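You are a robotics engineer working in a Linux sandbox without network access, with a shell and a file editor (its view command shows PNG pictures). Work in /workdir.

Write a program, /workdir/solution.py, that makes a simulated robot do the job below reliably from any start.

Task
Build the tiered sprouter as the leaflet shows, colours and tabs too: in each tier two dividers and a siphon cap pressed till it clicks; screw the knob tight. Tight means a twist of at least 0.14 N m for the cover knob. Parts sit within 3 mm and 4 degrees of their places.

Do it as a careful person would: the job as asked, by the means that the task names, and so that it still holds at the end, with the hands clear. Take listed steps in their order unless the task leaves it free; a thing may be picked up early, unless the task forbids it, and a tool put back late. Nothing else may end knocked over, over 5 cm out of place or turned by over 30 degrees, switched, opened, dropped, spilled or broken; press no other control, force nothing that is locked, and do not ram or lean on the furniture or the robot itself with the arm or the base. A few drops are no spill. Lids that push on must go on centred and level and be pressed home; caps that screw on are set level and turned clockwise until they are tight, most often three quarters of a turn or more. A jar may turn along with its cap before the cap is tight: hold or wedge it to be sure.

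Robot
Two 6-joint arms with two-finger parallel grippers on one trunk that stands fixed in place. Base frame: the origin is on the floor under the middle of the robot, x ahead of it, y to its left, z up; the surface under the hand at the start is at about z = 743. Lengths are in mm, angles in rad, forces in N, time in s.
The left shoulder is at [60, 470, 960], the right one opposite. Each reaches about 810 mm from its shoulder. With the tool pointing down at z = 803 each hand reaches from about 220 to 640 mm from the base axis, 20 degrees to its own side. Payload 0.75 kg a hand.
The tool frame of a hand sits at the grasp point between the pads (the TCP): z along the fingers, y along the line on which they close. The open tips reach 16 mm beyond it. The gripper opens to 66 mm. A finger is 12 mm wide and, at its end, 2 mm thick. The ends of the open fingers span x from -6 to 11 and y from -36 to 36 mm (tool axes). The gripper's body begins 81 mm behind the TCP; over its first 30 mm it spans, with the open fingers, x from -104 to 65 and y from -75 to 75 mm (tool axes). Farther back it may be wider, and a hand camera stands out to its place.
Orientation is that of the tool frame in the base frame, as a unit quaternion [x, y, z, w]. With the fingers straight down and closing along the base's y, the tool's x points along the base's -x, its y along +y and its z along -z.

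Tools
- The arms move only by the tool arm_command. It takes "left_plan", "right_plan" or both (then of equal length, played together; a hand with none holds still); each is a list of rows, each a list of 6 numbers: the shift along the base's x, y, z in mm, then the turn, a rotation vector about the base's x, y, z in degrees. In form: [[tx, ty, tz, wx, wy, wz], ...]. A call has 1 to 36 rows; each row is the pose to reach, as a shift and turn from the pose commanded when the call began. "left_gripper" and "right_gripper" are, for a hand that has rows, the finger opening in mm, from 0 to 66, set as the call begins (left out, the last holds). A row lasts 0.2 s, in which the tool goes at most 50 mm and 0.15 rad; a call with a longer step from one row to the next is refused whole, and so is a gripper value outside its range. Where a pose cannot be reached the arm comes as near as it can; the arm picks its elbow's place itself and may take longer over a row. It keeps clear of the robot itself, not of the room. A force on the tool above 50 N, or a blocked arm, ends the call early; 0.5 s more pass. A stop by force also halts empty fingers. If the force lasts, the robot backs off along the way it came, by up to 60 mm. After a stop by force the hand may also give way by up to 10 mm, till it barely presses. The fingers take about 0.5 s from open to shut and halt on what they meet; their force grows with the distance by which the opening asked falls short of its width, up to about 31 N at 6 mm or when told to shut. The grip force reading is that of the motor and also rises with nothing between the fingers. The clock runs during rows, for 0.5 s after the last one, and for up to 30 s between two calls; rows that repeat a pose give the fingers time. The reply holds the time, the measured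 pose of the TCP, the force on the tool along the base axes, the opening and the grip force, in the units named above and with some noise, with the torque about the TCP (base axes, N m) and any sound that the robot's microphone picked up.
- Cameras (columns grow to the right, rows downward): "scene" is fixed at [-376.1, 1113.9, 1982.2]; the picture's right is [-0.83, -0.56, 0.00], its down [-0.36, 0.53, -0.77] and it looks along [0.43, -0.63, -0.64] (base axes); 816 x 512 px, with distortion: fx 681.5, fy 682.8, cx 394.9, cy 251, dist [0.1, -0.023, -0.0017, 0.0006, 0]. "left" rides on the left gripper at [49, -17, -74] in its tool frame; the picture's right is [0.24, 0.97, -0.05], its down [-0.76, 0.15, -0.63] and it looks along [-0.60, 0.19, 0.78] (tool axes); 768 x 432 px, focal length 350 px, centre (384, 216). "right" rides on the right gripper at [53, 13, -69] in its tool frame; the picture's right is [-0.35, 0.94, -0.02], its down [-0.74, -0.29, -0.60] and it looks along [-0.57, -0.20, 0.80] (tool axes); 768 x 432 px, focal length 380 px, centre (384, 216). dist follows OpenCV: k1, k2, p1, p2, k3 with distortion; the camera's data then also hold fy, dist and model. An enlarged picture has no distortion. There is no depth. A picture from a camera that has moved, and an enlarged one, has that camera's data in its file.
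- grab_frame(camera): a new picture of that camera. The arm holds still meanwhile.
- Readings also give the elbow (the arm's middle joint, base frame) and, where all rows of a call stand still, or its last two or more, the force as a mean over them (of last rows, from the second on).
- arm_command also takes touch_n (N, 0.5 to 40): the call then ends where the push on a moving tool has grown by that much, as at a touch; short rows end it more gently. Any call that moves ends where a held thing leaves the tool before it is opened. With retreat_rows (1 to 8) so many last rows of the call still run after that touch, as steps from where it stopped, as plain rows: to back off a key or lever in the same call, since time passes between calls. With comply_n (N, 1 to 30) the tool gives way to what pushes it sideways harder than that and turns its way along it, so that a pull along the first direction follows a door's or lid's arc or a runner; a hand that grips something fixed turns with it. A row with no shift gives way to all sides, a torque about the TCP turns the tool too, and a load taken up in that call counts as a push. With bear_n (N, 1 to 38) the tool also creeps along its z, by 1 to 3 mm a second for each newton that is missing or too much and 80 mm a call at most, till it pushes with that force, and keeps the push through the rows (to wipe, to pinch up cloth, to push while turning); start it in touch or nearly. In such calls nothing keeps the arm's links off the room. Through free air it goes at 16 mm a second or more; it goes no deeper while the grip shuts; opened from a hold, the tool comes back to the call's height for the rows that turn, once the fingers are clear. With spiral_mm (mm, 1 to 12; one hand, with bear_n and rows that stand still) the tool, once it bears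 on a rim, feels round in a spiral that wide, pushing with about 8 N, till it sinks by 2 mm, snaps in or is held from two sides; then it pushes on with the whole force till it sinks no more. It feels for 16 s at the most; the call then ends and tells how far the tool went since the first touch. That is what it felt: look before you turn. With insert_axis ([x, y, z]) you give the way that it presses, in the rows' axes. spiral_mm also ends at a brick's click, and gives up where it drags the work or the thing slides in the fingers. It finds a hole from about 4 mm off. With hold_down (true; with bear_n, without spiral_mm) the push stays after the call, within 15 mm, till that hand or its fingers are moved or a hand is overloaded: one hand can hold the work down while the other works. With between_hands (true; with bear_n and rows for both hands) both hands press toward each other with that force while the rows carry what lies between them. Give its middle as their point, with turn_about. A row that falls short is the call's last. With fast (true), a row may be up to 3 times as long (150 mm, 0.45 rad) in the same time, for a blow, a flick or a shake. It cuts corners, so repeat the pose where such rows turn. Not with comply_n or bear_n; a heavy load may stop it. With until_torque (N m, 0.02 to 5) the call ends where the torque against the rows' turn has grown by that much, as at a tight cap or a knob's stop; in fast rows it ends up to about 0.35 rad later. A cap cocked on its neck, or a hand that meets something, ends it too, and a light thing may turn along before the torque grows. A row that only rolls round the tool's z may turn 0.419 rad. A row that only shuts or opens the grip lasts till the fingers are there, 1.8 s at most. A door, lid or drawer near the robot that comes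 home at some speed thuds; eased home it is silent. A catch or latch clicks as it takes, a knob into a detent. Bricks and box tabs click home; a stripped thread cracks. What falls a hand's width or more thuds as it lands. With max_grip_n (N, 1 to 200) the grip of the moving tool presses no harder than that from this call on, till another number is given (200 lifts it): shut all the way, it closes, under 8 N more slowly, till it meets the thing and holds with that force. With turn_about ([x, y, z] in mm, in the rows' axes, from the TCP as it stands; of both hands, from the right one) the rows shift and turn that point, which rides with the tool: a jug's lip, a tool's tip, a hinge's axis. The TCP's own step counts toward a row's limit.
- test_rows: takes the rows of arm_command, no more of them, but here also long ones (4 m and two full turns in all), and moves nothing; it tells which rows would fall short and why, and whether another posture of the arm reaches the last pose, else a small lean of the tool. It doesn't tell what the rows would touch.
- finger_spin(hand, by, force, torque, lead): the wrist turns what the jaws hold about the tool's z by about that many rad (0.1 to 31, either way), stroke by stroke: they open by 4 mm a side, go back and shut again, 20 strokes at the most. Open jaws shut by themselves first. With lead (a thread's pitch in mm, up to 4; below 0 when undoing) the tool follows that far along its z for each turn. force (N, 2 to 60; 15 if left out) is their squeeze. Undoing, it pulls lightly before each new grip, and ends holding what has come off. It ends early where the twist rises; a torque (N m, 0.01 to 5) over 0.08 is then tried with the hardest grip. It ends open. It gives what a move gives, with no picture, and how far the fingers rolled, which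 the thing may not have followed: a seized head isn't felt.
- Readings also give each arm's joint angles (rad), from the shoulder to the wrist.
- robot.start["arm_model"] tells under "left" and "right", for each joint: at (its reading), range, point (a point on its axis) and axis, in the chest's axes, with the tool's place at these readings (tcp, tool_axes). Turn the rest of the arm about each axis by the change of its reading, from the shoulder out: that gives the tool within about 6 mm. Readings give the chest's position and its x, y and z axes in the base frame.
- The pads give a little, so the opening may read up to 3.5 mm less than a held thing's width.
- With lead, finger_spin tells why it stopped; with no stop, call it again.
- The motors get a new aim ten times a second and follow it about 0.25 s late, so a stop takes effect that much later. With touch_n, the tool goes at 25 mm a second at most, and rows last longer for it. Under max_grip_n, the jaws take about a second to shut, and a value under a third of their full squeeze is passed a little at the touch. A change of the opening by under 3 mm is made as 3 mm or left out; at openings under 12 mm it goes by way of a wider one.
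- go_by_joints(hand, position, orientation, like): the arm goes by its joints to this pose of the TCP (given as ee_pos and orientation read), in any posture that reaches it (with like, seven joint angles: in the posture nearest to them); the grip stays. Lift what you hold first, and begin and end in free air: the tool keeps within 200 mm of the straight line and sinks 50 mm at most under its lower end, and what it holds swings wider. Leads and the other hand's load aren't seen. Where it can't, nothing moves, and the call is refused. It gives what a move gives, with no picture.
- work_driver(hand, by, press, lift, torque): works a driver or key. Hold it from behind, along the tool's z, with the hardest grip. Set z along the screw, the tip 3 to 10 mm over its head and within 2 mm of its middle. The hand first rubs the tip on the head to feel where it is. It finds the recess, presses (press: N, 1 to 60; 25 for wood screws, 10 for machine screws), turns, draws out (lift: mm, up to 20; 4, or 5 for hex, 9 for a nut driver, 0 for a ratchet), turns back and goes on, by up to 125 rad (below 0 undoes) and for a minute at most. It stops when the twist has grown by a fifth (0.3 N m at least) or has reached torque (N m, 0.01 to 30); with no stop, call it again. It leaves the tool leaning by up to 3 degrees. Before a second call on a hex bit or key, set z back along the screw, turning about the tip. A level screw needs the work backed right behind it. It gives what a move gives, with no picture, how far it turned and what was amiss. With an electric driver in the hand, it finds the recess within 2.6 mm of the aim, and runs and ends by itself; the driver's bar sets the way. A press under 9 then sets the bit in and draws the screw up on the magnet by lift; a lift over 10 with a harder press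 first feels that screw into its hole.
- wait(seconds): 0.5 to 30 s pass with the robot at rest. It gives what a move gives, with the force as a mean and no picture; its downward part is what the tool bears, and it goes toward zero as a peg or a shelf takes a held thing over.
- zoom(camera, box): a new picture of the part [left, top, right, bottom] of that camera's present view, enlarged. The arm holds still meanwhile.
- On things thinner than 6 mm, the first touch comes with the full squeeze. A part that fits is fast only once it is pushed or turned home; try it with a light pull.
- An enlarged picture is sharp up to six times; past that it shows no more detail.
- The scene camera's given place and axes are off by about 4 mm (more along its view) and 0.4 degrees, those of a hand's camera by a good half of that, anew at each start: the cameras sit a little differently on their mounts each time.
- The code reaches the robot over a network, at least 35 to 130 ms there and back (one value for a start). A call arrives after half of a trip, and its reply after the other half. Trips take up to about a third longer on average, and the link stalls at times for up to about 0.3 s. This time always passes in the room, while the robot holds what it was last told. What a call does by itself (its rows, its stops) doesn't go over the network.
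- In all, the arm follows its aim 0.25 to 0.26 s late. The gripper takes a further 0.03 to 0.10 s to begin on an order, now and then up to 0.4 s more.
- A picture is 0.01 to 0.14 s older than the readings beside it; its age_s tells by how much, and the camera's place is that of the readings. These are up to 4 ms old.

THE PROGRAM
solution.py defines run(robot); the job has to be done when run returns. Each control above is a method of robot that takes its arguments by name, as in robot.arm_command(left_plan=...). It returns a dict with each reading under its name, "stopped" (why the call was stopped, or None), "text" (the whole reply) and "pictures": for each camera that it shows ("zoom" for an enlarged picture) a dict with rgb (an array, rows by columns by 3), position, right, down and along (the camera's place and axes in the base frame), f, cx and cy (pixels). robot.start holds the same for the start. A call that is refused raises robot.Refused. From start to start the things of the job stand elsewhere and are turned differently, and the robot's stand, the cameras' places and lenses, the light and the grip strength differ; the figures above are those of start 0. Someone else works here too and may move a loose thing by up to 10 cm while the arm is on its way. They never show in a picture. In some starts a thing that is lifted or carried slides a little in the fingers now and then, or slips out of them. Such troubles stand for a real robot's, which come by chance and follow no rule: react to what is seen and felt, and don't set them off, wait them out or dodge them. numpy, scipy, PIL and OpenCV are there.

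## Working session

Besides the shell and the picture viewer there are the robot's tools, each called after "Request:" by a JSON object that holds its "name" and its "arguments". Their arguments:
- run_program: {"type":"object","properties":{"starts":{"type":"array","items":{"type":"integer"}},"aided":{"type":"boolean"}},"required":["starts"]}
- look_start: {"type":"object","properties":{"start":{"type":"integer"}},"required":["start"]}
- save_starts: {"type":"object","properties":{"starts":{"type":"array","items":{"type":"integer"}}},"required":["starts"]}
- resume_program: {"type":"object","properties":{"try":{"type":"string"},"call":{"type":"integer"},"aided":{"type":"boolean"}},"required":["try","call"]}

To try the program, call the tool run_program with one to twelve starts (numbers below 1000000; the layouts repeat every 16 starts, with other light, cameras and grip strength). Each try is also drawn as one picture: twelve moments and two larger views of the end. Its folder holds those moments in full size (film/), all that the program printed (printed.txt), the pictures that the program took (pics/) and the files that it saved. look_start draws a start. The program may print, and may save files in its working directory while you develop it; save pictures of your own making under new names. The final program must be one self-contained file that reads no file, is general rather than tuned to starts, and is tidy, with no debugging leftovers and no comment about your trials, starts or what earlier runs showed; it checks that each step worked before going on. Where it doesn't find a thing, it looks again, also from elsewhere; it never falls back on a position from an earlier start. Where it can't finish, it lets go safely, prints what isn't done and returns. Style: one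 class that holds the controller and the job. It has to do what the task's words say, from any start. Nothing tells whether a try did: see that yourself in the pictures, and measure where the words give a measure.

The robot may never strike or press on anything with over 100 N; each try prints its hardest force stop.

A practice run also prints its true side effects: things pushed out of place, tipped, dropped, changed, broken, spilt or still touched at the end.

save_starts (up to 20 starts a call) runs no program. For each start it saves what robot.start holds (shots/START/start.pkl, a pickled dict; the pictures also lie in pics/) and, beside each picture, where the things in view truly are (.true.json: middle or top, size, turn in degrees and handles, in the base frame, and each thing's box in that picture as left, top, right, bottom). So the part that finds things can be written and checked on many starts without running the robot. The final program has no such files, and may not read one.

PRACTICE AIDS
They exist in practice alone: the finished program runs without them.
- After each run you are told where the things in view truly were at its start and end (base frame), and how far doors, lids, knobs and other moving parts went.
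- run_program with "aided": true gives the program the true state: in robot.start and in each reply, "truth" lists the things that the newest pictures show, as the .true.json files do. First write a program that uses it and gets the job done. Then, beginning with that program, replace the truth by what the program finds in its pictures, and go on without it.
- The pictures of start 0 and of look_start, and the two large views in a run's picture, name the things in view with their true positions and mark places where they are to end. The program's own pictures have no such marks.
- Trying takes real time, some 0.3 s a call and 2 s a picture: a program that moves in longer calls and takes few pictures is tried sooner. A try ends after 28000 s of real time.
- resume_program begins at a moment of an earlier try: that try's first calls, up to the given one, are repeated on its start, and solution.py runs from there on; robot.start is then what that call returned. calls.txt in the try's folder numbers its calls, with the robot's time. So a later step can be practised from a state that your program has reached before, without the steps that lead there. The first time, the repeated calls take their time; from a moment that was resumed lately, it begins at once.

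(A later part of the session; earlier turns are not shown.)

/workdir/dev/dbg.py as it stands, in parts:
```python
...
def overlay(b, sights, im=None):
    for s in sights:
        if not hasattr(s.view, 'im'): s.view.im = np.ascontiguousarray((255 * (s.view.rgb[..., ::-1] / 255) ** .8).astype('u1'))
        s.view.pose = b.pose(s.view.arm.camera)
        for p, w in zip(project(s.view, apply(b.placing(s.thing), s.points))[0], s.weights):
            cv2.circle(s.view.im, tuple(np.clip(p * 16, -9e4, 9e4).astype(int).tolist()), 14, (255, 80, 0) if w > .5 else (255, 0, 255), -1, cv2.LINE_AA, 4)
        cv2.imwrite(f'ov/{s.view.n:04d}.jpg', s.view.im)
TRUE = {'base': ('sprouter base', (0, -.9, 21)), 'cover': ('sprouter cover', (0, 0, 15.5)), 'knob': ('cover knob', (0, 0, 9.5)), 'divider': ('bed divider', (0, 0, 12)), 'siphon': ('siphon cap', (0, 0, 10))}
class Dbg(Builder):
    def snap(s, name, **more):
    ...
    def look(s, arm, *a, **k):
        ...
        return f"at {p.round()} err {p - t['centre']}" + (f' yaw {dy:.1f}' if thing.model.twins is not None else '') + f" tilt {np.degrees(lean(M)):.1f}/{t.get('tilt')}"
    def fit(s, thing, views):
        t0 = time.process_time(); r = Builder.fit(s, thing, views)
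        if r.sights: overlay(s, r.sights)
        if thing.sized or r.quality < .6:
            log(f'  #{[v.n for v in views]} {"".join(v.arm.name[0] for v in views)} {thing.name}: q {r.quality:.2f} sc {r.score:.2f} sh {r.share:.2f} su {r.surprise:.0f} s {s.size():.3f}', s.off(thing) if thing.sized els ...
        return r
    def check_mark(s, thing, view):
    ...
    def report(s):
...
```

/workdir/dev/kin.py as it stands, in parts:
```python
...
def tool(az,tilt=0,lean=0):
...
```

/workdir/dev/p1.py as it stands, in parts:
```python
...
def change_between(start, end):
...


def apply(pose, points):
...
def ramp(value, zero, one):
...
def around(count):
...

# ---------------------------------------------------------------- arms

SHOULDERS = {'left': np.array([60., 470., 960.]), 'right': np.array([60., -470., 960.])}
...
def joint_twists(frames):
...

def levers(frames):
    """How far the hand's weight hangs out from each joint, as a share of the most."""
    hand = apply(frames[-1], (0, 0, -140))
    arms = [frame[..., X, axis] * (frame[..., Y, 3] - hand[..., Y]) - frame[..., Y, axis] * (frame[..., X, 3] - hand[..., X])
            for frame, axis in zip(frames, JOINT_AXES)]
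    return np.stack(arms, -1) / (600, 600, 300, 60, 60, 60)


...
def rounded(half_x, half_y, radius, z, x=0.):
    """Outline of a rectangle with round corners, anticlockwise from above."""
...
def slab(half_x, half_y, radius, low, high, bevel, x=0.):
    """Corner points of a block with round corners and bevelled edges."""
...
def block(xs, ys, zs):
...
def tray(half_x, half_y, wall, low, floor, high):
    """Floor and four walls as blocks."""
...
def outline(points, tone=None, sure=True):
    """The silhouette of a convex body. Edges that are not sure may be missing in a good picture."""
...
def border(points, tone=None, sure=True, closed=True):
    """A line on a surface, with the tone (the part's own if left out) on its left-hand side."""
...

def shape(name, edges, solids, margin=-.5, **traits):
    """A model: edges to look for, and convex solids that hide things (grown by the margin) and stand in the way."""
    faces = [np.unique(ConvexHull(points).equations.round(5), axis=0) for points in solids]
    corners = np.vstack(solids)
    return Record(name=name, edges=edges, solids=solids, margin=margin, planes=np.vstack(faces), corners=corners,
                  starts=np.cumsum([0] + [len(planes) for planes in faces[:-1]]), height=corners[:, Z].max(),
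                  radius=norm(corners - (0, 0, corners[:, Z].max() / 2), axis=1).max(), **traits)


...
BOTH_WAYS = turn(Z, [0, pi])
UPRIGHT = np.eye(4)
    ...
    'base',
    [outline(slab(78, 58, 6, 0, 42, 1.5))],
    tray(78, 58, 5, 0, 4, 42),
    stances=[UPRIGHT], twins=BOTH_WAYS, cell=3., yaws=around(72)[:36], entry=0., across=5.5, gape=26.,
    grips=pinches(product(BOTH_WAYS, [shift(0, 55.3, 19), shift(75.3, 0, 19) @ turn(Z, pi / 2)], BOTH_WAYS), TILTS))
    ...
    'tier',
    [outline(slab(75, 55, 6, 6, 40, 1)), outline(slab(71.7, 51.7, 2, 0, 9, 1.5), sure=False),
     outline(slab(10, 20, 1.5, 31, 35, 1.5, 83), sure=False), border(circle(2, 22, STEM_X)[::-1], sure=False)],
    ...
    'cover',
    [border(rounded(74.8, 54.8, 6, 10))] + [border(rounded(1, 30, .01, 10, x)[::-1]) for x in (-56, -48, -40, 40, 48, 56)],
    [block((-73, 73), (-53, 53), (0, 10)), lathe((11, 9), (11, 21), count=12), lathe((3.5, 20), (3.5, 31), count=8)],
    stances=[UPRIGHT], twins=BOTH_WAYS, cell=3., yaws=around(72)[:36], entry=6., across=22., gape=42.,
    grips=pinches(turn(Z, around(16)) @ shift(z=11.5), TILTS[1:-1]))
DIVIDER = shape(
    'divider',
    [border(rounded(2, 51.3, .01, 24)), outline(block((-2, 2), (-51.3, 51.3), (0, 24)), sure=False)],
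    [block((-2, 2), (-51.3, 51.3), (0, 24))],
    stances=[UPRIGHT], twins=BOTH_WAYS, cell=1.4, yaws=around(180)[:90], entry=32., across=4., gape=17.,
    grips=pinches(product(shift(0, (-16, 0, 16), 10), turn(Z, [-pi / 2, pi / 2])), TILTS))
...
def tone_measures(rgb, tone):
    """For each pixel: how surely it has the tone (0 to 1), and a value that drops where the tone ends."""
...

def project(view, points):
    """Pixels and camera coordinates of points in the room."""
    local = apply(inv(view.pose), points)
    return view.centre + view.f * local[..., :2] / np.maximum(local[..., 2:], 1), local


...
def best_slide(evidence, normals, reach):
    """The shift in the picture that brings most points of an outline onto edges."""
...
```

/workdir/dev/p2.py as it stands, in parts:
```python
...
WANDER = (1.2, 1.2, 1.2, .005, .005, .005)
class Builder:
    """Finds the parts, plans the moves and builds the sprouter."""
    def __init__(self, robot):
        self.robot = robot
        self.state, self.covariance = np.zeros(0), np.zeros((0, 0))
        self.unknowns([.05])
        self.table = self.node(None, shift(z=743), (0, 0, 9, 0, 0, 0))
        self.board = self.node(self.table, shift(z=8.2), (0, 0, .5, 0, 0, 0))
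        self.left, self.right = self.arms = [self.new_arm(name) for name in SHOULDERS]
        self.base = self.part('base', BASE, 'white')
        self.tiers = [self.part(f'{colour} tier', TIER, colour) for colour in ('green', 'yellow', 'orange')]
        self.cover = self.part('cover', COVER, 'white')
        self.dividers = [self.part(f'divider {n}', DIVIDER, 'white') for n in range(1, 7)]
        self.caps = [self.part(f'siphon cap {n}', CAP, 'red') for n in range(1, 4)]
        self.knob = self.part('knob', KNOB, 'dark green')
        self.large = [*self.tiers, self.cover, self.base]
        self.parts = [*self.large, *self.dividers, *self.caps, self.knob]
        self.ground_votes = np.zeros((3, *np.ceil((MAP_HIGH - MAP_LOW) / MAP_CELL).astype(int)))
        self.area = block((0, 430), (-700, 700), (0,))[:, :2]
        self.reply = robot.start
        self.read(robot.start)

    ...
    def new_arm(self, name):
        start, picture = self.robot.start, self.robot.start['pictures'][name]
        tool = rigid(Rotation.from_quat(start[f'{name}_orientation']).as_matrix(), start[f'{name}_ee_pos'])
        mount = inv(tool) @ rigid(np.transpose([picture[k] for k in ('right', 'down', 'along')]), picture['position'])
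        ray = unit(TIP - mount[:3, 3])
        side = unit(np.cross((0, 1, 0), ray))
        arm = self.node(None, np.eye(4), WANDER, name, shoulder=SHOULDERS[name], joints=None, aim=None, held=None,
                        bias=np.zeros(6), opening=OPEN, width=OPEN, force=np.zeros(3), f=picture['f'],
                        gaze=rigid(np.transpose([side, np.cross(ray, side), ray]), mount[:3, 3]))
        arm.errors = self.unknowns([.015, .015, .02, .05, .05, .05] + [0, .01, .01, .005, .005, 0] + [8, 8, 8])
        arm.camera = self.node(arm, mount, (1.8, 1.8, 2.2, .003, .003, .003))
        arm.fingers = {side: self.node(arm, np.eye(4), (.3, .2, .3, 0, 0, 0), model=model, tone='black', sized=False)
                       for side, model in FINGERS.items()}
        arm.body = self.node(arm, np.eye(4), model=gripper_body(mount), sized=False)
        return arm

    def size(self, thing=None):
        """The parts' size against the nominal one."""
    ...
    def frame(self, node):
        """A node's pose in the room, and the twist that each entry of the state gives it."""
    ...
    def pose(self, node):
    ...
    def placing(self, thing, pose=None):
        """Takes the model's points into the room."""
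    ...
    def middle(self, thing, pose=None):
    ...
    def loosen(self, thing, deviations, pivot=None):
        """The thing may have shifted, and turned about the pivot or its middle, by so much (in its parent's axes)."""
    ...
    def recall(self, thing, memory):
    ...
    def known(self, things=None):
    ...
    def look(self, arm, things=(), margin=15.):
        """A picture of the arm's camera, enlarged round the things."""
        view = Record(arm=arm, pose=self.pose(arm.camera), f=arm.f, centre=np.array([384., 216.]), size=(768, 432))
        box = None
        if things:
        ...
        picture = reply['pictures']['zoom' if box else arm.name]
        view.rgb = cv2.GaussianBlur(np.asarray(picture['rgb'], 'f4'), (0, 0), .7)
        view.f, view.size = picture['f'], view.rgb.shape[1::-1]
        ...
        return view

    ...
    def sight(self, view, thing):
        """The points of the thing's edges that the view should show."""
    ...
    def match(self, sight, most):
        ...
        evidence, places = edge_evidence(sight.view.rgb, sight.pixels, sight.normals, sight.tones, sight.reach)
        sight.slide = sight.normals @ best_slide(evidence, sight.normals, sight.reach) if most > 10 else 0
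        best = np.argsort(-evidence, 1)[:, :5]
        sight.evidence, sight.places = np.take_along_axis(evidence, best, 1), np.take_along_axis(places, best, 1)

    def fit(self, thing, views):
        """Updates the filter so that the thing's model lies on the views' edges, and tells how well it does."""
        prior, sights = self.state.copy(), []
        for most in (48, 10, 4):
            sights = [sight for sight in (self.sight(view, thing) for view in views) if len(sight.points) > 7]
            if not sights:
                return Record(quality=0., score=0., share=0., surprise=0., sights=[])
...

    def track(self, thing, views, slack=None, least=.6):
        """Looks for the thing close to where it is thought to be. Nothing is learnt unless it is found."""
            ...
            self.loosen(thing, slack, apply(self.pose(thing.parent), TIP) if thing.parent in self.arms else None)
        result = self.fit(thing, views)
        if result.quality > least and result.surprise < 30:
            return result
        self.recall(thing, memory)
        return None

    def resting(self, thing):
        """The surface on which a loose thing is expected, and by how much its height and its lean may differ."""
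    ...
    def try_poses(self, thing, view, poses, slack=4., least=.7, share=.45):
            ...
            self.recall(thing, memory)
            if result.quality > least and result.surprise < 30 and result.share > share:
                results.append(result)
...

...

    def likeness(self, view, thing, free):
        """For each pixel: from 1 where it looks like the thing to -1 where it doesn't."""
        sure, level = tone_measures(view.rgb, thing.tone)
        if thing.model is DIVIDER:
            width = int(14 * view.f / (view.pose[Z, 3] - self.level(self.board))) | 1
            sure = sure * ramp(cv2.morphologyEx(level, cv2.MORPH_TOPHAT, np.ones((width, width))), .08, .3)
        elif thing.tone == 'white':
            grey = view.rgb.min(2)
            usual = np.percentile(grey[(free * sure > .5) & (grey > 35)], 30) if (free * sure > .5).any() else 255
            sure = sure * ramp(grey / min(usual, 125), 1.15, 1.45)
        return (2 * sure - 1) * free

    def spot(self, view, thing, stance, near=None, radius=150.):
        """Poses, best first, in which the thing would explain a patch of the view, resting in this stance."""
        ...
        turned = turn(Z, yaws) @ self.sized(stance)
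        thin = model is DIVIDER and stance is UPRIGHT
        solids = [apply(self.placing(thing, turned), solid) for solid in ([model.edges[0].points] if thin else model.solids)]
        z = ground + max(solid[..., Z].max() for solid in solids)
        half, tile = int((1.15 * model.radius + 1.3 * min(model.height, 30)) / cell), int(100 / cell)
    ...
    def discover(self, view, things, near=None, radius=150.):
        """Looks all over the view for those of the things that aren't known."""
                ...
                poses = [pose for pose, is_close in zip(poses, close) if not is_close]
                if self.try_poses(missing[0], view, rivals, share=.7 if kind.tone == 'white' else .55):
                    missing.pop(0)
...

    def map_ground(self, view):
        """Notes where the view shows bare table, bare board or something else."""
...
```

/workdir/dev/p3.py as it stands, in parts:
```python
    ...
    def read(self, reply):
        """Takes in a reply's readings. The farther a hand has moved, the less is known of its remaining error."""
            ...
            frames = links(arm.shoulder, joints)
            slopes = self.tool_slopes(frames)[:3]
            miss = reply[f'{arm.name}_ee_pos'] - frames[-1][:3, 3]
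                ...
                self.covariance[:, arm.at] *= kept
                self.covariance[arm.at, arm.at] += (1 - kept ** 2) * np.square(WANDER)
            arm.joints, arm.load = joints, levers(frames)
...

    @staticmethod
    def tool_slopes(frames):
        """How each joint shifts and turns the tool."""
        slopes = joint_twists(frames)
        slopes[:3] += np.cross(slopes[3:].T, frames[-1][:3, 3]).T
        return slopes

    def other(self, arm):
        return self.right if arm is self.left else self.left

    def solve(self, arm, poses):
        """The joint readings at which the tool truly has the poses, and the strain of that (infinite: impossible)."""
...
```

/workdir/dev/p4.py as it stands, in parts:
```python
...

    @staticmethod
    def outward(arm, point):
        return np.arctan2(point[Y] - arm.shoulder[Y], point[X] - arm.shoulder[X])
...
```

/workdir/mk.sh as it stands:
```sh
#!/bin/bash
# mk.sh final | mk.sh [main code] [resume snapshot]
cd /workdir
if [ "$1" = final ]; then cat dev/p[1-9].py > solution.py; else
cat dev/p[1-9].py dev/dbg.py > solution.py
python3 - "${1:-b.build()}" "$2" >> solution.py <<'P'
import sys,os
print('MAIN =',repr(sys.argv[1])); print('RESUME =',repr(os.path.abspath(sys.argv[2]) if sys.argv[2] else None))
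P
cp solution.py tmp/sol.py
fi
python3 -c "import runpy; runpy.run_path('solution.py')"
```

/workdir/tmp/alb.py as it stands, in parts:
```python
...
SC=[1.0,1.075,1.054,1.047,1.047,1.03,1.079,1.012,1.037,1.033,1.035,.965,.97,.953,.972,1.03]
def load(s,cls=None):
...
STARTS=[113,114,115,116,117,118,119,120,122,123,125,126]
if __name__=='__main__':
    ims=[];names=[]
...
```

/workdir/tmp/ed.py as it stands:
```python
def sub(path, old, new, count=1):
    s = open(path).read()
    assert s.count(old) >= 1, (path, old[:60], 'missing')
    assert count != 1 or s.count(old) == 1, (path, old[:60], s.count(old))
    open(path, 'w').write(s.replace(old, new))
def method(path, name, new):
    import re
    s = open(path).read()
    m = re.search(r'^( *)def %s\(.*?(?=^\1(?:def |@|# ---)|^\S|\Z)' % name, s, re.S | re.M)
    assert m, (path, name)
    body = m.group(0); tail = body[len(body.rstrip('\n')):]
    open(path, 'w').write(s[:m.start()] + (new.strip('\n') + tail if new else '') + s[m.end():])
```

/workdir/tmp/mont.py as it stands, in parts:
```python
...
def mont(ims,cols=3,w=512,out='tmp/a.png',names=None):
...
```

View /workdir/tmp/a.png

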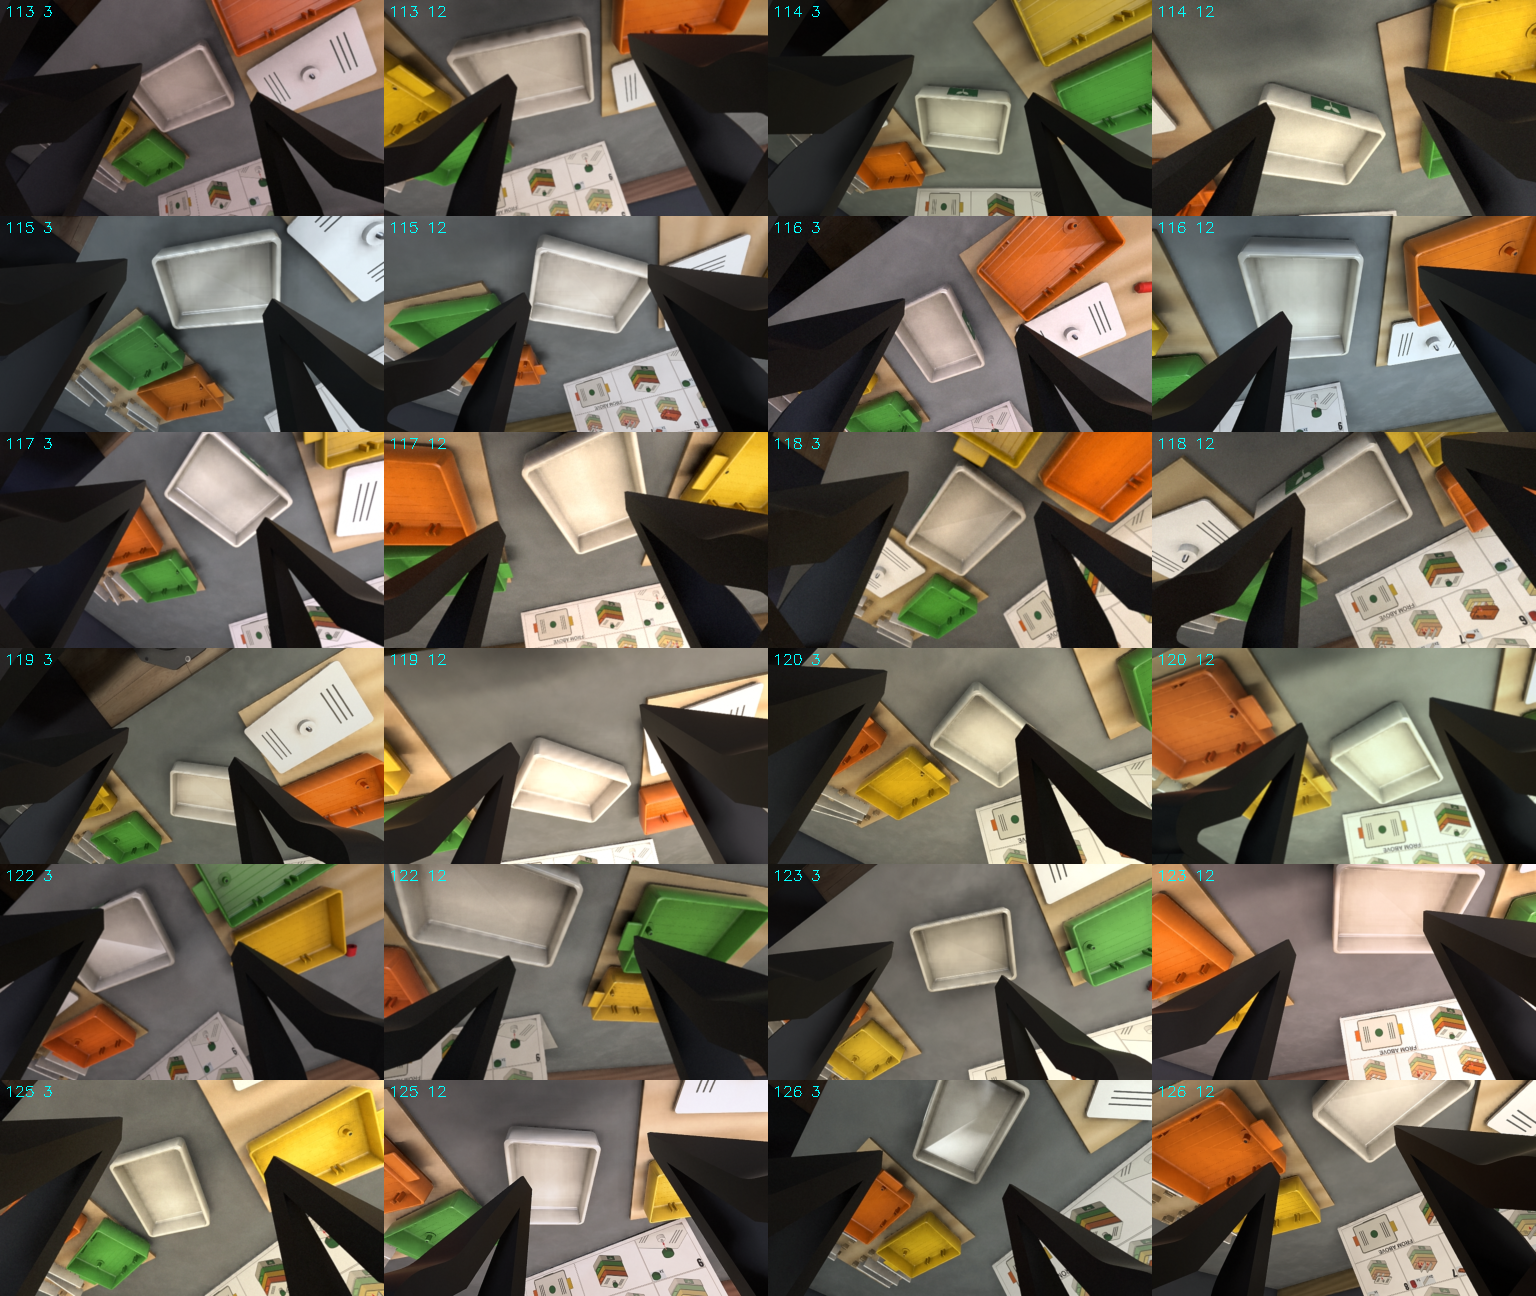

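```bash
cd /workdir && python3 - <<'E'
import sys; sys.path.insert(0,'tmp')
from ed import *
p='dev/p1.py'
sub(p,'''    [outline(slab(78, 58, 6, 0, 42, 1.5))],
    tray(78, 58, 5, 0, 4, 42),
    stances=[UPRIGHT], twins=BOTH_WAYS, cell=3., yaws=around(72)[:36],''','''    [border(rounded(77.6, 57.6, 5.6, 41.6)), border(rounded(73.4, 53.4, 3, 41.6)[::-1], sure=False),
     outline(slab(78, 58, 6, 0, 42, 1.5), sure=False)],
    tray(78, 58, 5, 0, 4, 42), ridges=tray(78, 58, 5, 42, 42, 42)[1:],
    stances=[UPRIGHT], twins=BOTH_WAYS, cell=2., yaws=around(120)[:60],''')
sub(p,'def shape(name, edges, solids, margin=-.5, **traits):','def shape(name, edges, solids, margin=-.5, ridges=None, **traits):')
sub(p,'margin=margin, planes','margin=margin, ridges=ridges, planes')
sub(p,"    [block((-2, 2), (-51.3, 51.3), (0, 24))],\n","    [block((-2, 2), (-51.3, 51.3), (0, 24))], ridges=[block((-2, 2), (-51.3, 51.3), (24,))],\n")
sub(p,"[border(rounded(74.8, 54.8, 6, 10))] + [border(rounded(1, 30, .01, 10, x)[::-1]) for x","[border(rounded(74.8, 54.8, 6, 10))]\n    + [border(rounded(1, 30, .01, 10, x)[::-1], sure=False) for x")
p='dev/p2.py'
sub(p,'''    def fit(self, thing, views):''','''    def fit(self, thing, views, guess=0):''')
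sub(p,'''        prior, sights = self.state.copy(), []
        for most in (48, 10, 4):
            sights = [sight for sight in (self.sight(view, thing) for view in views) if len(sight.points) > 7]
''','''        prior, self.state = self.state, self.state + guess
        for most in (48, 16, 8, 4):
            sights = [sight for sight in (self.sight(view, thing) for view in views) if sight.sure.sum() > 7]
''')
sub(p,'''        sight.slide = sight.normals @ best_slide(evidence, sight.normals, sight.reach) if most > 10 else 0
''','''        evidence[~sight.sure] *= most < 10
        sight.slide = sight.normals @ best_slide(evidence, sight.normals, sight.reach) if most > 20 else 0
''')
sub(p,'def track(self, thing, views, slack=None, least=.6):','def track(self, thing, views, slack=None, least=.6, guess=0):')
sub(p,'''        result = self.fit(thing, views)
        if result.quality > least and result.surprise < 30:
            return result
        self.recall(thing, memory)
        return None
''','''        result = self.fit(thing, views, guess)
        if result.quality > least and result.surprise < 30:
            return result
        self.recall(thing, memory)
        return None

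    def relocate(self, thing, view):
        """Tracks a thing that the view may show farther from its place than a fit reaches."""
        for found in self.spot(view, thing, UPRIGHT, self.middle(thing), 70)[:1]:
            (pose, own), camera = self.frame(thing), self.frame(view.arm.camera)[1]
            miss = min((change_between(pose, found @ twin) for twin in BOTH_WAYS), key=lambda miss: abs(miss[5]))
            slopes = at_point(own - camera, pose[:3, 3])
            spread = slopes @ self.covariance @ slopes.T + np.diag(np.square((3, 3, 6, .2, .2, .05)))
            return self.track(thing, [view], least=.8, guess=self.covariance @ slopes.T @ np.linalg.solve(spread, miss))
        return None
''')
sub(p,'''        if thing.model is DIVIDER:
            width''','''        if thing.model.ridges:
            width''')
sub(p,'''        thin = model is DIVIDER and stance is UPRIGHT
        solids = [apply(self.placing(thing, turned), solid) for solid in ([model.edges[0].points] if thin else model.solids)]
''','''        solids = [apply(self.placing(thing, turned), solid) for solid in model.ridges or model.solids]
''')
sub(p,"view = Record(arm=arm, pose=self.pose(arm.camera), f=arm.f, centre=np.array([384., 216.]), size=(768, 432))","view = Record(arm=arm, reply=self.reply, pose=self.pose(arm.camera), f=arm.f, centre=np.array([384., 216.]),\n                      size=(768, 432))")
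sub(p,"cv2.GaussianBlur(np.asarray(picture['rgb'], 'f4'), (0, 0), .7)","cv2.GaussianBlur(np.asarray(picture['rgb'], 'f4'), (0, 0), .7) * arm.gains")
sub(p,"f=picture['f'],\n","f=picture['f'],\n                        gains=np.ones(3, 'f4'),\n")
sub(p,"        self.reply = robot.start\n","        self.reply, self.wander = robot.start, np.array(WANDER)\n")
sub('dev/p1.py','''# ---------------------------------------------------------------- arms
''','''def at_point(columns, point):
    """The same twists as columns (velocity at the point, spin)."""
    return np.vstack([columns[:3] + np.cross(columns[3:].T, point).T, columns[3:]])


# ---------------------------------------------------------------- arms
''')
sub('dev/p1.py','''def levers(''','''def tool_slopes(frames):
    """How each joint shifts and turns the tool."""
    return at_point(joint_twists(frames), frames[-1][:3, 3])


def levers(''')
sub('dev/p1.py','''def project(''','''def colour_gains(pictures):
    """Gains for red, green and blue that make the nearly grey parts of the pictures grey."""
    colours = np.vstack([rgb[::6, ::6].reshape(-1, 3) for rgb in pictures])
    colours, gains = colours[(colours.min(1) > 50) & (colours.max(1) < 240)], np.ones(3, 'f4')
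    for _ in range(3):
        greys = colours[(colours * gains).min(1) > .8 * (colours * gains).max(1)]
        gains = np.median(greys.mean(1, keepdims=True) / greys, 0)
    return gains


def project(''')
p='dev/p3.py'
s=open(p).read()
a=s.index('    @staticmethod\n    def tool_slopes'); b=s.index('    def other')
s=(s[:a]+s[b:]).replace('self.tool_slopes','tool_slopes').replace('np.square(WANDER)','self.wander ** 2')
open(p,'w').write(s)
p='dev/p4.py'
method(p,'scan','''
    def get_bearings(self, view, things):
        """Corrects the camera's place by those of the things that are known and in view."""
        shares = {thing.name: self.sight(view, thing).share for thing in self.known(things)}
        found = []
        for thing in sorted(self.known(things), key=lambda t: (t.tone == 'white') * .3 - shares[t.name]):
            if shares[thing.name] > .5:
                if self.track(thing, [view], least=.8) or (not found and self.relocate(thing, view)):
                    found.append(thing)
        return found

    def calibrate(self, views):
        """Finds the large parts, their size and the arms' errors, going through the views with ever less doubt."""
        doubts = np.diag(self.covariance).copy()
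        for view in views:
            self.read(view.reply)
            for finger in view.arm.fingers.values():
                self.track(finger, [view])
        settled = self.covariance.copy()
        for wander, things in ((4, self.tiers), (2, self.large), (1, self.large)):
            self.wander, self.covariance = wander * np.array(WANDER), settled.copy()
            for thing in self.known():
                surface, rise, tipped = self.resting(thing)
                self.loosen(thing, (30, 30, rise, tipped, tipped, .15))
            for view in views:
                self.read(view.reply)
                if self.get_bearings(view, things) or things is self.tiers:
                    self.discover(view, things)

    def scan(self, arm, wanted=()):
        """Takes a wide picture, gets its bearings from the known things in it, and looks for the wanted ones."""
        view = self.look(arm)
        self.get_bearings(view, self.large)
        self.discover(view, wanted)
        self.map_ground(view)
''')
sub('dev/dbg.py',"def fit(s, thing, views):\n        t0 = time.process_time(); r = Builder.fit(s, thing, views)\n        if r.sights:","def fit(s, thing, views, *a):\n        t0 = time.process_time(); r = Builder.fit(s, thing, views, *a)\n        if r.sights and os.path.isdir('ov'):")
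E
./mk.sh; cat > tmp/cal.py <<'E'
import sys; sys.path.insert(0,'/workdir/tmp')
import os
for k in ('OMP_NUM_THREADS','OPENBLAS_NUM_THREADS'): os.environ[k]='1'
from alb import *
from multiprocessing import Pool
def errors(b,ts):
    P=[];Q=[]
    for t in ts:
        name,c=TRUE.get(t.name.split()[0],(t.name,(9,0,20))); T=[u for u in b.robot.truth if u['name']==name]
        p=apply(b.placing(t),c); P.append(p); Q.append(min(T,key=lambda u:norm(p-u['centre']))['centre'] if T else p)
    P=np.array(P);Q=np.array(Q); k=min(5,len(P))
    R=Rotation.align_vectors(Q[:k]-Q[:k].mean(0),P[:k]-P[:k].mean(0))[0]
    return R.apply(P-P[:k].mean(0))-(Q-Q[:k].mean(0)),(P-Q)[:k].mean(0),R.as_rotvec(degrees=True)
def one(s):
    d=f'/workdir/tmp/o/{s}'; os.system(f'rm -rf {d}'); os.makedirs(d+'/ov'); os.makedirs(d+'/snap'); os.chdir(d); sol.LOG=open('log.txt','w'); cv2.setNumThreads(1)
    b,views=load(s); t0=time.process_time()
    for arm in b.arms:
        arm.gains=colour_gains([v.rgb for v in views if v.arm is arm])
    for v in views: v.rgb*=v.arm.gains
    seen=[]; f=b.get_bearings
    def gb(view,things):
        if hasattr(view,'im'): del view.im
        r=f(view,things); seen.append(len(r)); return r
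    b.get_bearings=gb
    b.calibrate(views); del b.get_bearings
    for v in views:
        b.read(v.reply)
        for t in b.known([b.base,*b.tiers]): b.check_mark(t,v)
    b.report(); b.snap('end_0000')
    e,m,r=errors(b,b.known())
    n=len(views)
    return f"{s} s {b.size():.3f}/{SC[s%16]} cpu {time.process_time()-t0:.0f} "+' '.join(''.join(map(str,seen[i:i+n])) for i in range(0,len(seen),n))+f" off {m} {r} res {norm(e,axis=1)} unk {[t.name for t in b.large if not t.known]}"
if __name__=='__main__':
    with Pool(2) as p:
        for r in p.imap(one,[int(a) for a in sys.argv[1:]] or STARTS): print(r,flush=True)
E
time python3 tmp/cal.py
```

```text
113 s 1.067/1.075 cpu 19 0010000000200110 1131020121321310 2132130011321310 off [-2.2  0.5  2.6] [-0.1 -0.2  0.1] res [2.4 1.5 1.2 1.  1.7] unk []
114 s 1.041/1.054 cpu 27 0110010010100101 2111020020201211 1112010020201211 off [ 9.3 -6.1 -3.1] [-0.2 -0.   1.4] res [17.1 12.2  6.5  6.6] unk ['cover']
115 s 1.043/1.047 cpu 17 0001011000110100 2232021011421310 2242121011421310 off [ 4.2 41.2  6.4] [-0.2  0.  -1.9] res [0.9 1.4 1.9 1.4 0.3] unk []
116 s 1.042/1.047 cpu 50 0111110000110101 1122110020221111 2122110120221111 off [  0.9 -13.   -0.7] [-0.1 -0.1  1. ] res [0.9 0.7 0.1 0.2] unk ['base']
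117 s 1.030/1.03 cpu 27 0100000000001100 1120000110210200 2231120110201300 off [13.  19.7 -2.3] [-0.  -0.  -0.9] res [1.4 0.7 1.3 0.8 1.2] unk []
118 s 1.070/1.079 cpu 20 0010010011110210 1011020032320320 1032130032321310 off [1.1 7.7 3.8] [-0.2 -0.2  0. ] res [ 4.8 15.2  3.   3.4  4.6] unk []
119 s 1.003/1.012 cpu 39 0010000011010010 1131010111220110 2141010111120111 off [ 4.7 19.9  0.1] [ 0.  -0.1 -0.3] res [1.1 3.5 2.9 1.4] unk ['base']
120 s 1.028/1.037 cpu 51 0100010000010000 1121011020110000 1101021010110000 off [ 49.6 -38.7   5.9] [0.8 3.6 1.1] res [ 81.9  66.3  57.9 203.7] unk ['base']
122 s 1.018/1.035 cpu 42 0121010011210110 0032010021210121 0132020011110120 off [25.8 33.9  7.1] [-0.1 -0.1 -2.1] res [1.2 1.2 1.5 0.5] unk ['base']
123 s 0.962/0.965 cpu 17 0110001121110110 0111222121310310 2222212021321310 off [ 5.6 -7.8 -1.7] [0.  0.  0.9] res [1.  1.7 1.2 0.8 0.9] unk []
125 s 0.950/0.953 cpu 25 0010110000210100 1012010020210200 2023110020411300 off [  1.4 -11.7   2.5] [ 0.  -0.1 -0.2] res [ 2.6  4.4 15.1  4.8  3.9] unk []
126 s 0.964/0.972 cpu 26 0001010020200000 0021020020310200 1033120020410200 off [-17.9 -39.1   2.1] [ 0.3 -0.5 -1.9] res [ 61.2  43.9  48.1 203.   50.6] unk []
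real	3m5.176s
user	5m59.143s
sys	0m1.307s
```

```bash
cd /workdir && grep -h "base:" tmp/o/116/log.txt | sed 's/ at \[[^]]*\]//' | cut -c1-110 | grep -vE "err \[ ?-?[0-9]{3}" | tail -8; echo; grep -h "yellow tier:" tmp/o/118/log.txt | sed 's/ at \[[^]]*\]//' | cut -c1-110 | tail -8; echo; grep "cover" tmp/o/126/log.txt | cut -c1-130 | head -8; python3 tmp/mont.py 2 768 tmp/o/116/ov/{0003,0012}.jpg tmp/o/118/ov/{0000,0002}.jpg tmp/o/122/ov/{0000,0011}.jpg
```

```text
  #[13] r yellow tier: q 0.92 sc 0.72 sh 0.93 su 1 s 1.038 err [-4.  7.  7.] yaw -178.9 tilt 0.1/0
  #[2] l yellow tier: q 0.58 sc 0.61 sh 0.55 su 4 s 1.042 err [-10.1  18.7   5.2] yaw -178.9 tilt 0.1/0
  #[2] l yellow tier: q 0.60 sc 0.62 sh 0.55 su 4 s 1.046 err [-5.2 15.4  5.6] yaw -178.6 tilt 0.1/0
  #[10] r yellow tier: q 0.87 sc 0.68 sh 0.77 su 4 s 1.056 err [-3.8 22.5  5.9] yaw 179.9 tilt 0.2/0
  #[13] r yellow tier: q 0.92 sc 0.72 sh 0.92 su 1 s 1.061 err [-4.5 20.   5.3] yaw -179.6 tilt 0.2/0
  #[2] l yellow tier: q 0.60 sc 0.62 sh 0.54 su 1 s 1.081 err [-8.9 15.7  3.1] yaw -178.1 tilt 0.2/0
  #[10] r yellow tier: q 0.87 sc 0.68 sh 0.77 su 3 s 1.071 err [-5.4 23.2  3. ] yaw -179.9 tilt 0.3/0
  #[13] r yellow tier: q 0.93 sc 0.70 sh 0.93 su 3 s 1.068 err [-5.7 21.2  3.6] yaw -179.6 tilt 0.3/0

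  #[2] l cover: q 0.61 sc 0.28 sh 0.80 su 2 s 0.905 at [377.  55. 775.] err [ -50.9 -250.6   15.7] yaw -23.0 tilt 0.0/0
  #[2] l cover: q 0.33 sc 0.27 sh 0.97 su 22 s 0.887 at [595. 256. 773.] err [167.4 -49.6  14. ] yaw -34.1 tilt 0.0/0
  #[2] l cover: q 0.21 sc 0.12 sh 0.66 su 8 s 0.910 at [409. 251. 774.] err [-19.  -55.   14.8] yaw -87.6 tilt 0.0/0
  #[3] l cover: q 0.79 sc 0.36 sh 0.85 su 12 s 0.940 at [378.  69. 774.] err [ -49.7 -236.9   14.9] yaw -20.9 tilt 0.0/0
  #[4] l cover: q 0.63 sc 0.30 sh 0.92 su 7 s 0.961 at [378.  69. 772.] err [ -49.9 -237.    12.8] yaw -21.5 tilt 0.0/0
  #[4] l cover: q 0.63 sc 0.30 sh 0.92 su 7 s 0.961 at [378.  69. 772.] err [ -49.9 -237.    12.8] yaw -21.5 tilt 0.0/0
  #[5] l cover: q 0.45 sc 0.24 sh 0.82 su 19 s 0.936 at [378.  69. 772.] err [ -50.2 -237.    12.7] yaw -21.5 tilt 0.1/0
  #[10] r cover: q 0.39 sc 0.28 sh 1.00 su 3 s 0.927 at [377.  68. 772.] err [ -51.5 -237.8   13. ] yaw -20.8 tilt 0.0/0
```

View /workdir/tmp/a.png

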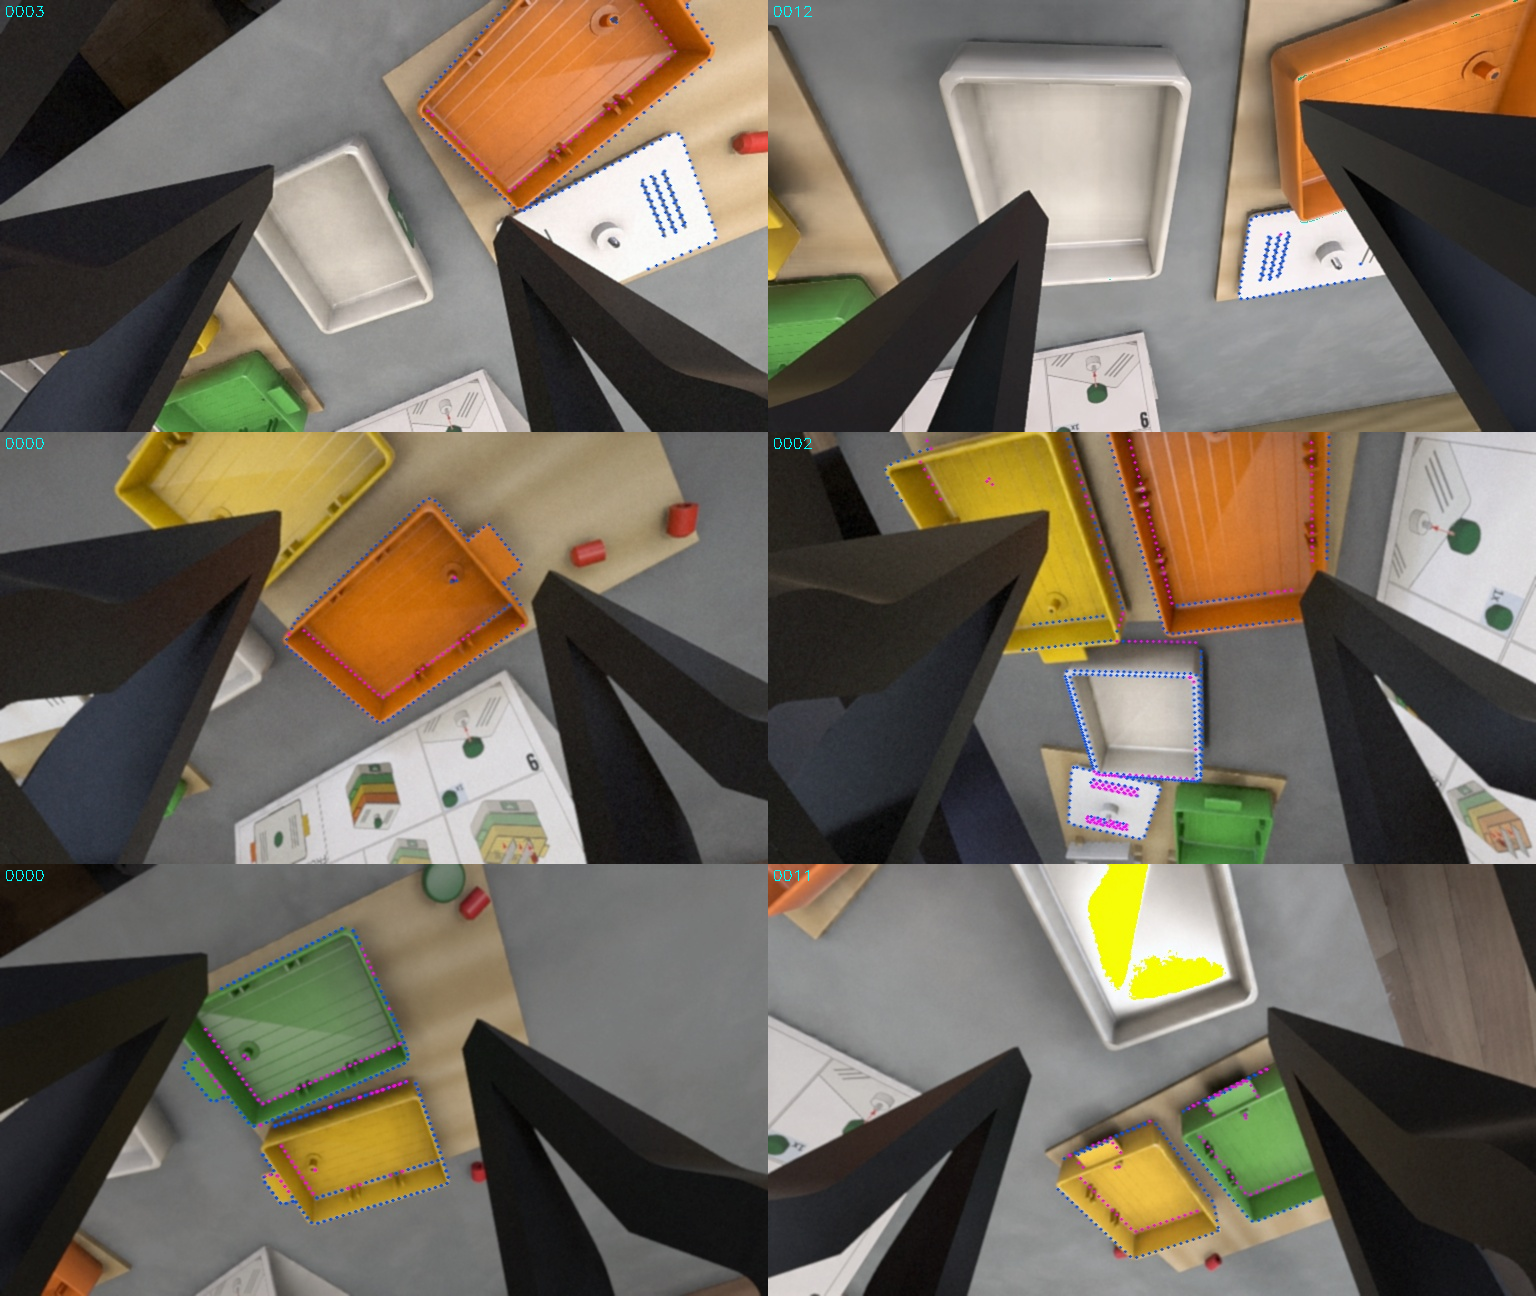

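```bash
cd /workdir && python3 - <<'E'
import cv2,numpy as np,sys
sys.path.insert(0,'tmp'); from mont import mont
a=cv2.imread('runs/012_start0/ov/0010.jpg')[0:180,200:520]
b=cv2.imread('tmp/o/122/ov/0011.jpg')[180:405,260:660]
c=cv2.imread('tmp/o/122/ov/0000.jpg')[170:372,150:510]
d=cv2.imread('runs/012_start0/ov/0012.jpg')
mont([a,b,c,d],2,768)
E
```

```text
(no output)
```

View /workdir/tmp/a.png

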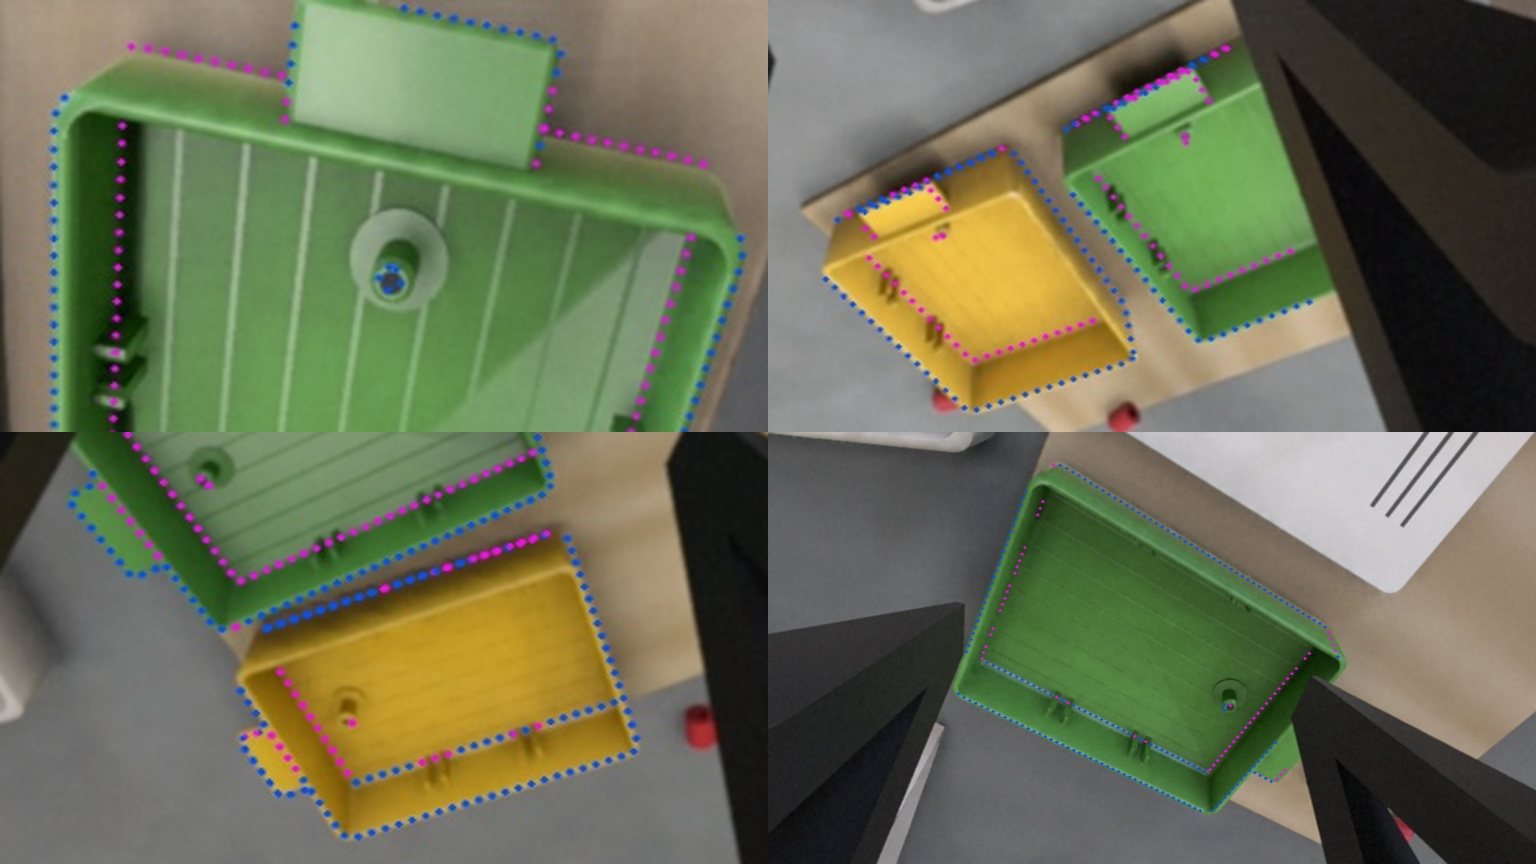

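```bash
cd /workdir && python3 - <<'E'
import sys; sys.path.insert(0,'tmp')
from ed import *
p='dev/p1.py'
sub(p,"slab(71.7, 51.7, 2, 0, 9, 1.5)","slab(71.7, 51.7, 2, 0, 7.4, 1.5)")
sub(p,"""count=8)],
    stances=[UPRIGHT], twins=BOTH_WAYS, cell=3., yaws=around(72)[:36],""","""count=8)],
    ridges=tray(75, 55, 5, 10, 10, 10)[1:],
    stances=[UPRIGHT], twins=BOTH_WAYS, cell=2.5, yaws=around(90)[:45],""")
sub(p,"cell=2., yaws=around(120)[:60]","cell=2.5, yaws=around(90)[:45]")
p='dev/p2.py'
method(p,'likeness','''
    def likeness(self, view, thing, free):
        """For each pixel: from 1 where it looks like the thing to -1 where it doesn't. White counts by contrast."""
        sure, level = tone_measures(view.rgb, thing.tone)
        width = int(14 * view.f / (view.pose[Z, 3] - self.level(self.board))) | 1
        if thing.model is DIVIDER:
            sure = sure * ramp(cv2.morphologyEx(level, cv2.MORPH_TOPHAT, np.ones((width, width))), .08, .3)
        elif thing.tone == 'white':
            nearby, count = (cv2.blur(image.astype('f4'), (3 * width // 2,) * 2) for image in (level * free, free))
            sure = sure * ramp(level - nearby / (count + 1e-6), -.04, .04)
        return (2 * sure - 1) * free
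''')
sub(p,"if result.quality > least and result.surprise < 30 and result.share > share:","if min(result.quality, result.score + .1) > least and result.surprise < 30 and result.share > share:")
sub(p,"least=.8, guess","least=.72, guess")
sub(p,"share=.7 if kind.tone == 'white' else .55","share=.7 if kind.tone == 'white' else .6")
p='dev/p4.py'
sub(p,"least=.8)","least=.72)")
sub(p,"        doubts = np.diag(self.covariance).copy()\n","")
sub('dev/dbg.py',"(s.view.rgb[..., ::-1] / 255)","np.clip(s.view.rgb[..., ::-1] / 255, 0, 1)")
E
./mk.sh; time python3 tmp/cal.py
```

```text
113 s 1.066/1.075 cpu 21 0010000011100100 1142130121321300 2152130111321300 off [-10.    9.    5.2] [-0.1 -0.1  0. ] res [0.8 0.6 1.1 0.7 1.6] unk []
114 s 1.041/1.054 cpu 53 0110010011100101 2111020021201201 2110010021201201 off [16.8  1.7  1.1] [-0.1 -0.5  1.1] res [7.  6.3 1.2 1.7] unk ['cover']
115 s 1.041/1.047 cpu 14 0001011000110100 0133121011421310 2242121011421310 off [ 5.3 38.4  5.7] [-0.2 -0.  -1.7] res [1.  1.7 2.2 1.5 0.2] unk []
116 s 1.041/1.047 cpu 29 0111110000110101 1123220101332211 2133220011332201 off [-6.1 -6.6 -2.3] [-0.1 -0.3 -0.1] res [1.8 0.7 0.5 1.6] unk ['yellow tier']
117 s 1.025/1.03 cpu 22 0100000000001100 1131120111321300 2241120111321300 off [-0.8 14.2 -4.3] [-0.  -0.  -0.8] res [1.  0.9 1.1 0.8 1.4] unk []
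118 s 1.065/1.079 cpu 60 0110010011110210 1112120021321310 1122120021321310 off [-3.4  6.3  3.5] [-0.3 -0.1 -0.1] res [ 4.8 13.8  5.5  5. ] unk ['cover']
119 s 1.005/1.012 cpu 47 0000000000000000 0011010111110210 1132120121210210 off [-3.7 31.8  1.1] [-0.   0.1 -1.9] res [8.1 6.6 3.4 2.8] unk ['orange tier']
120 s 1.025/1.037 cpu 57 0100010021110000 1121121030211100 1131121020321100 off [-0.9 34.1 -1.7] [-0.1  0.3 -2.3] res [1.9 1.2 0.5 2.2] unk ['cover']
122 s 1.024/1.035 cpu 38 0121010011110110 2123020011221210 2043030021221220 off [19.8 -7.8  4.8] [-0.1  0.  -0.7] res [0.9 0.9 1.2 0.9 1.8] unk []
123 s 0.960/0.965 cpu 26 0111001111110100 1122122121421300 2232222121421300 off [ 9.1  2.4 -3.8] [-0.1 -0.3  0.7] res [0.8 1.8 1.2 1.1 1. ] unk []
125 s 0.949/0.953 cpu 37 0010110000210110 1012010010311200 2033110010421300 off [ 7.1 -4.9  2.9] [ 0.  -0.3 -0.3] res [0.7 0.3 0.3 0.8] unk ['orange tier']
126 s 0.961/0.972 cpu 26 0001020020210000 0022130020420200 1132131020520300 off [-15.7  14.7   2.4] [-0.2  0.4 -0.7] res [8.  2.1 2.9 0.8 3.2] unk []
real	3m37.709s
user	7m8.415s
sys	0m2.250s
```

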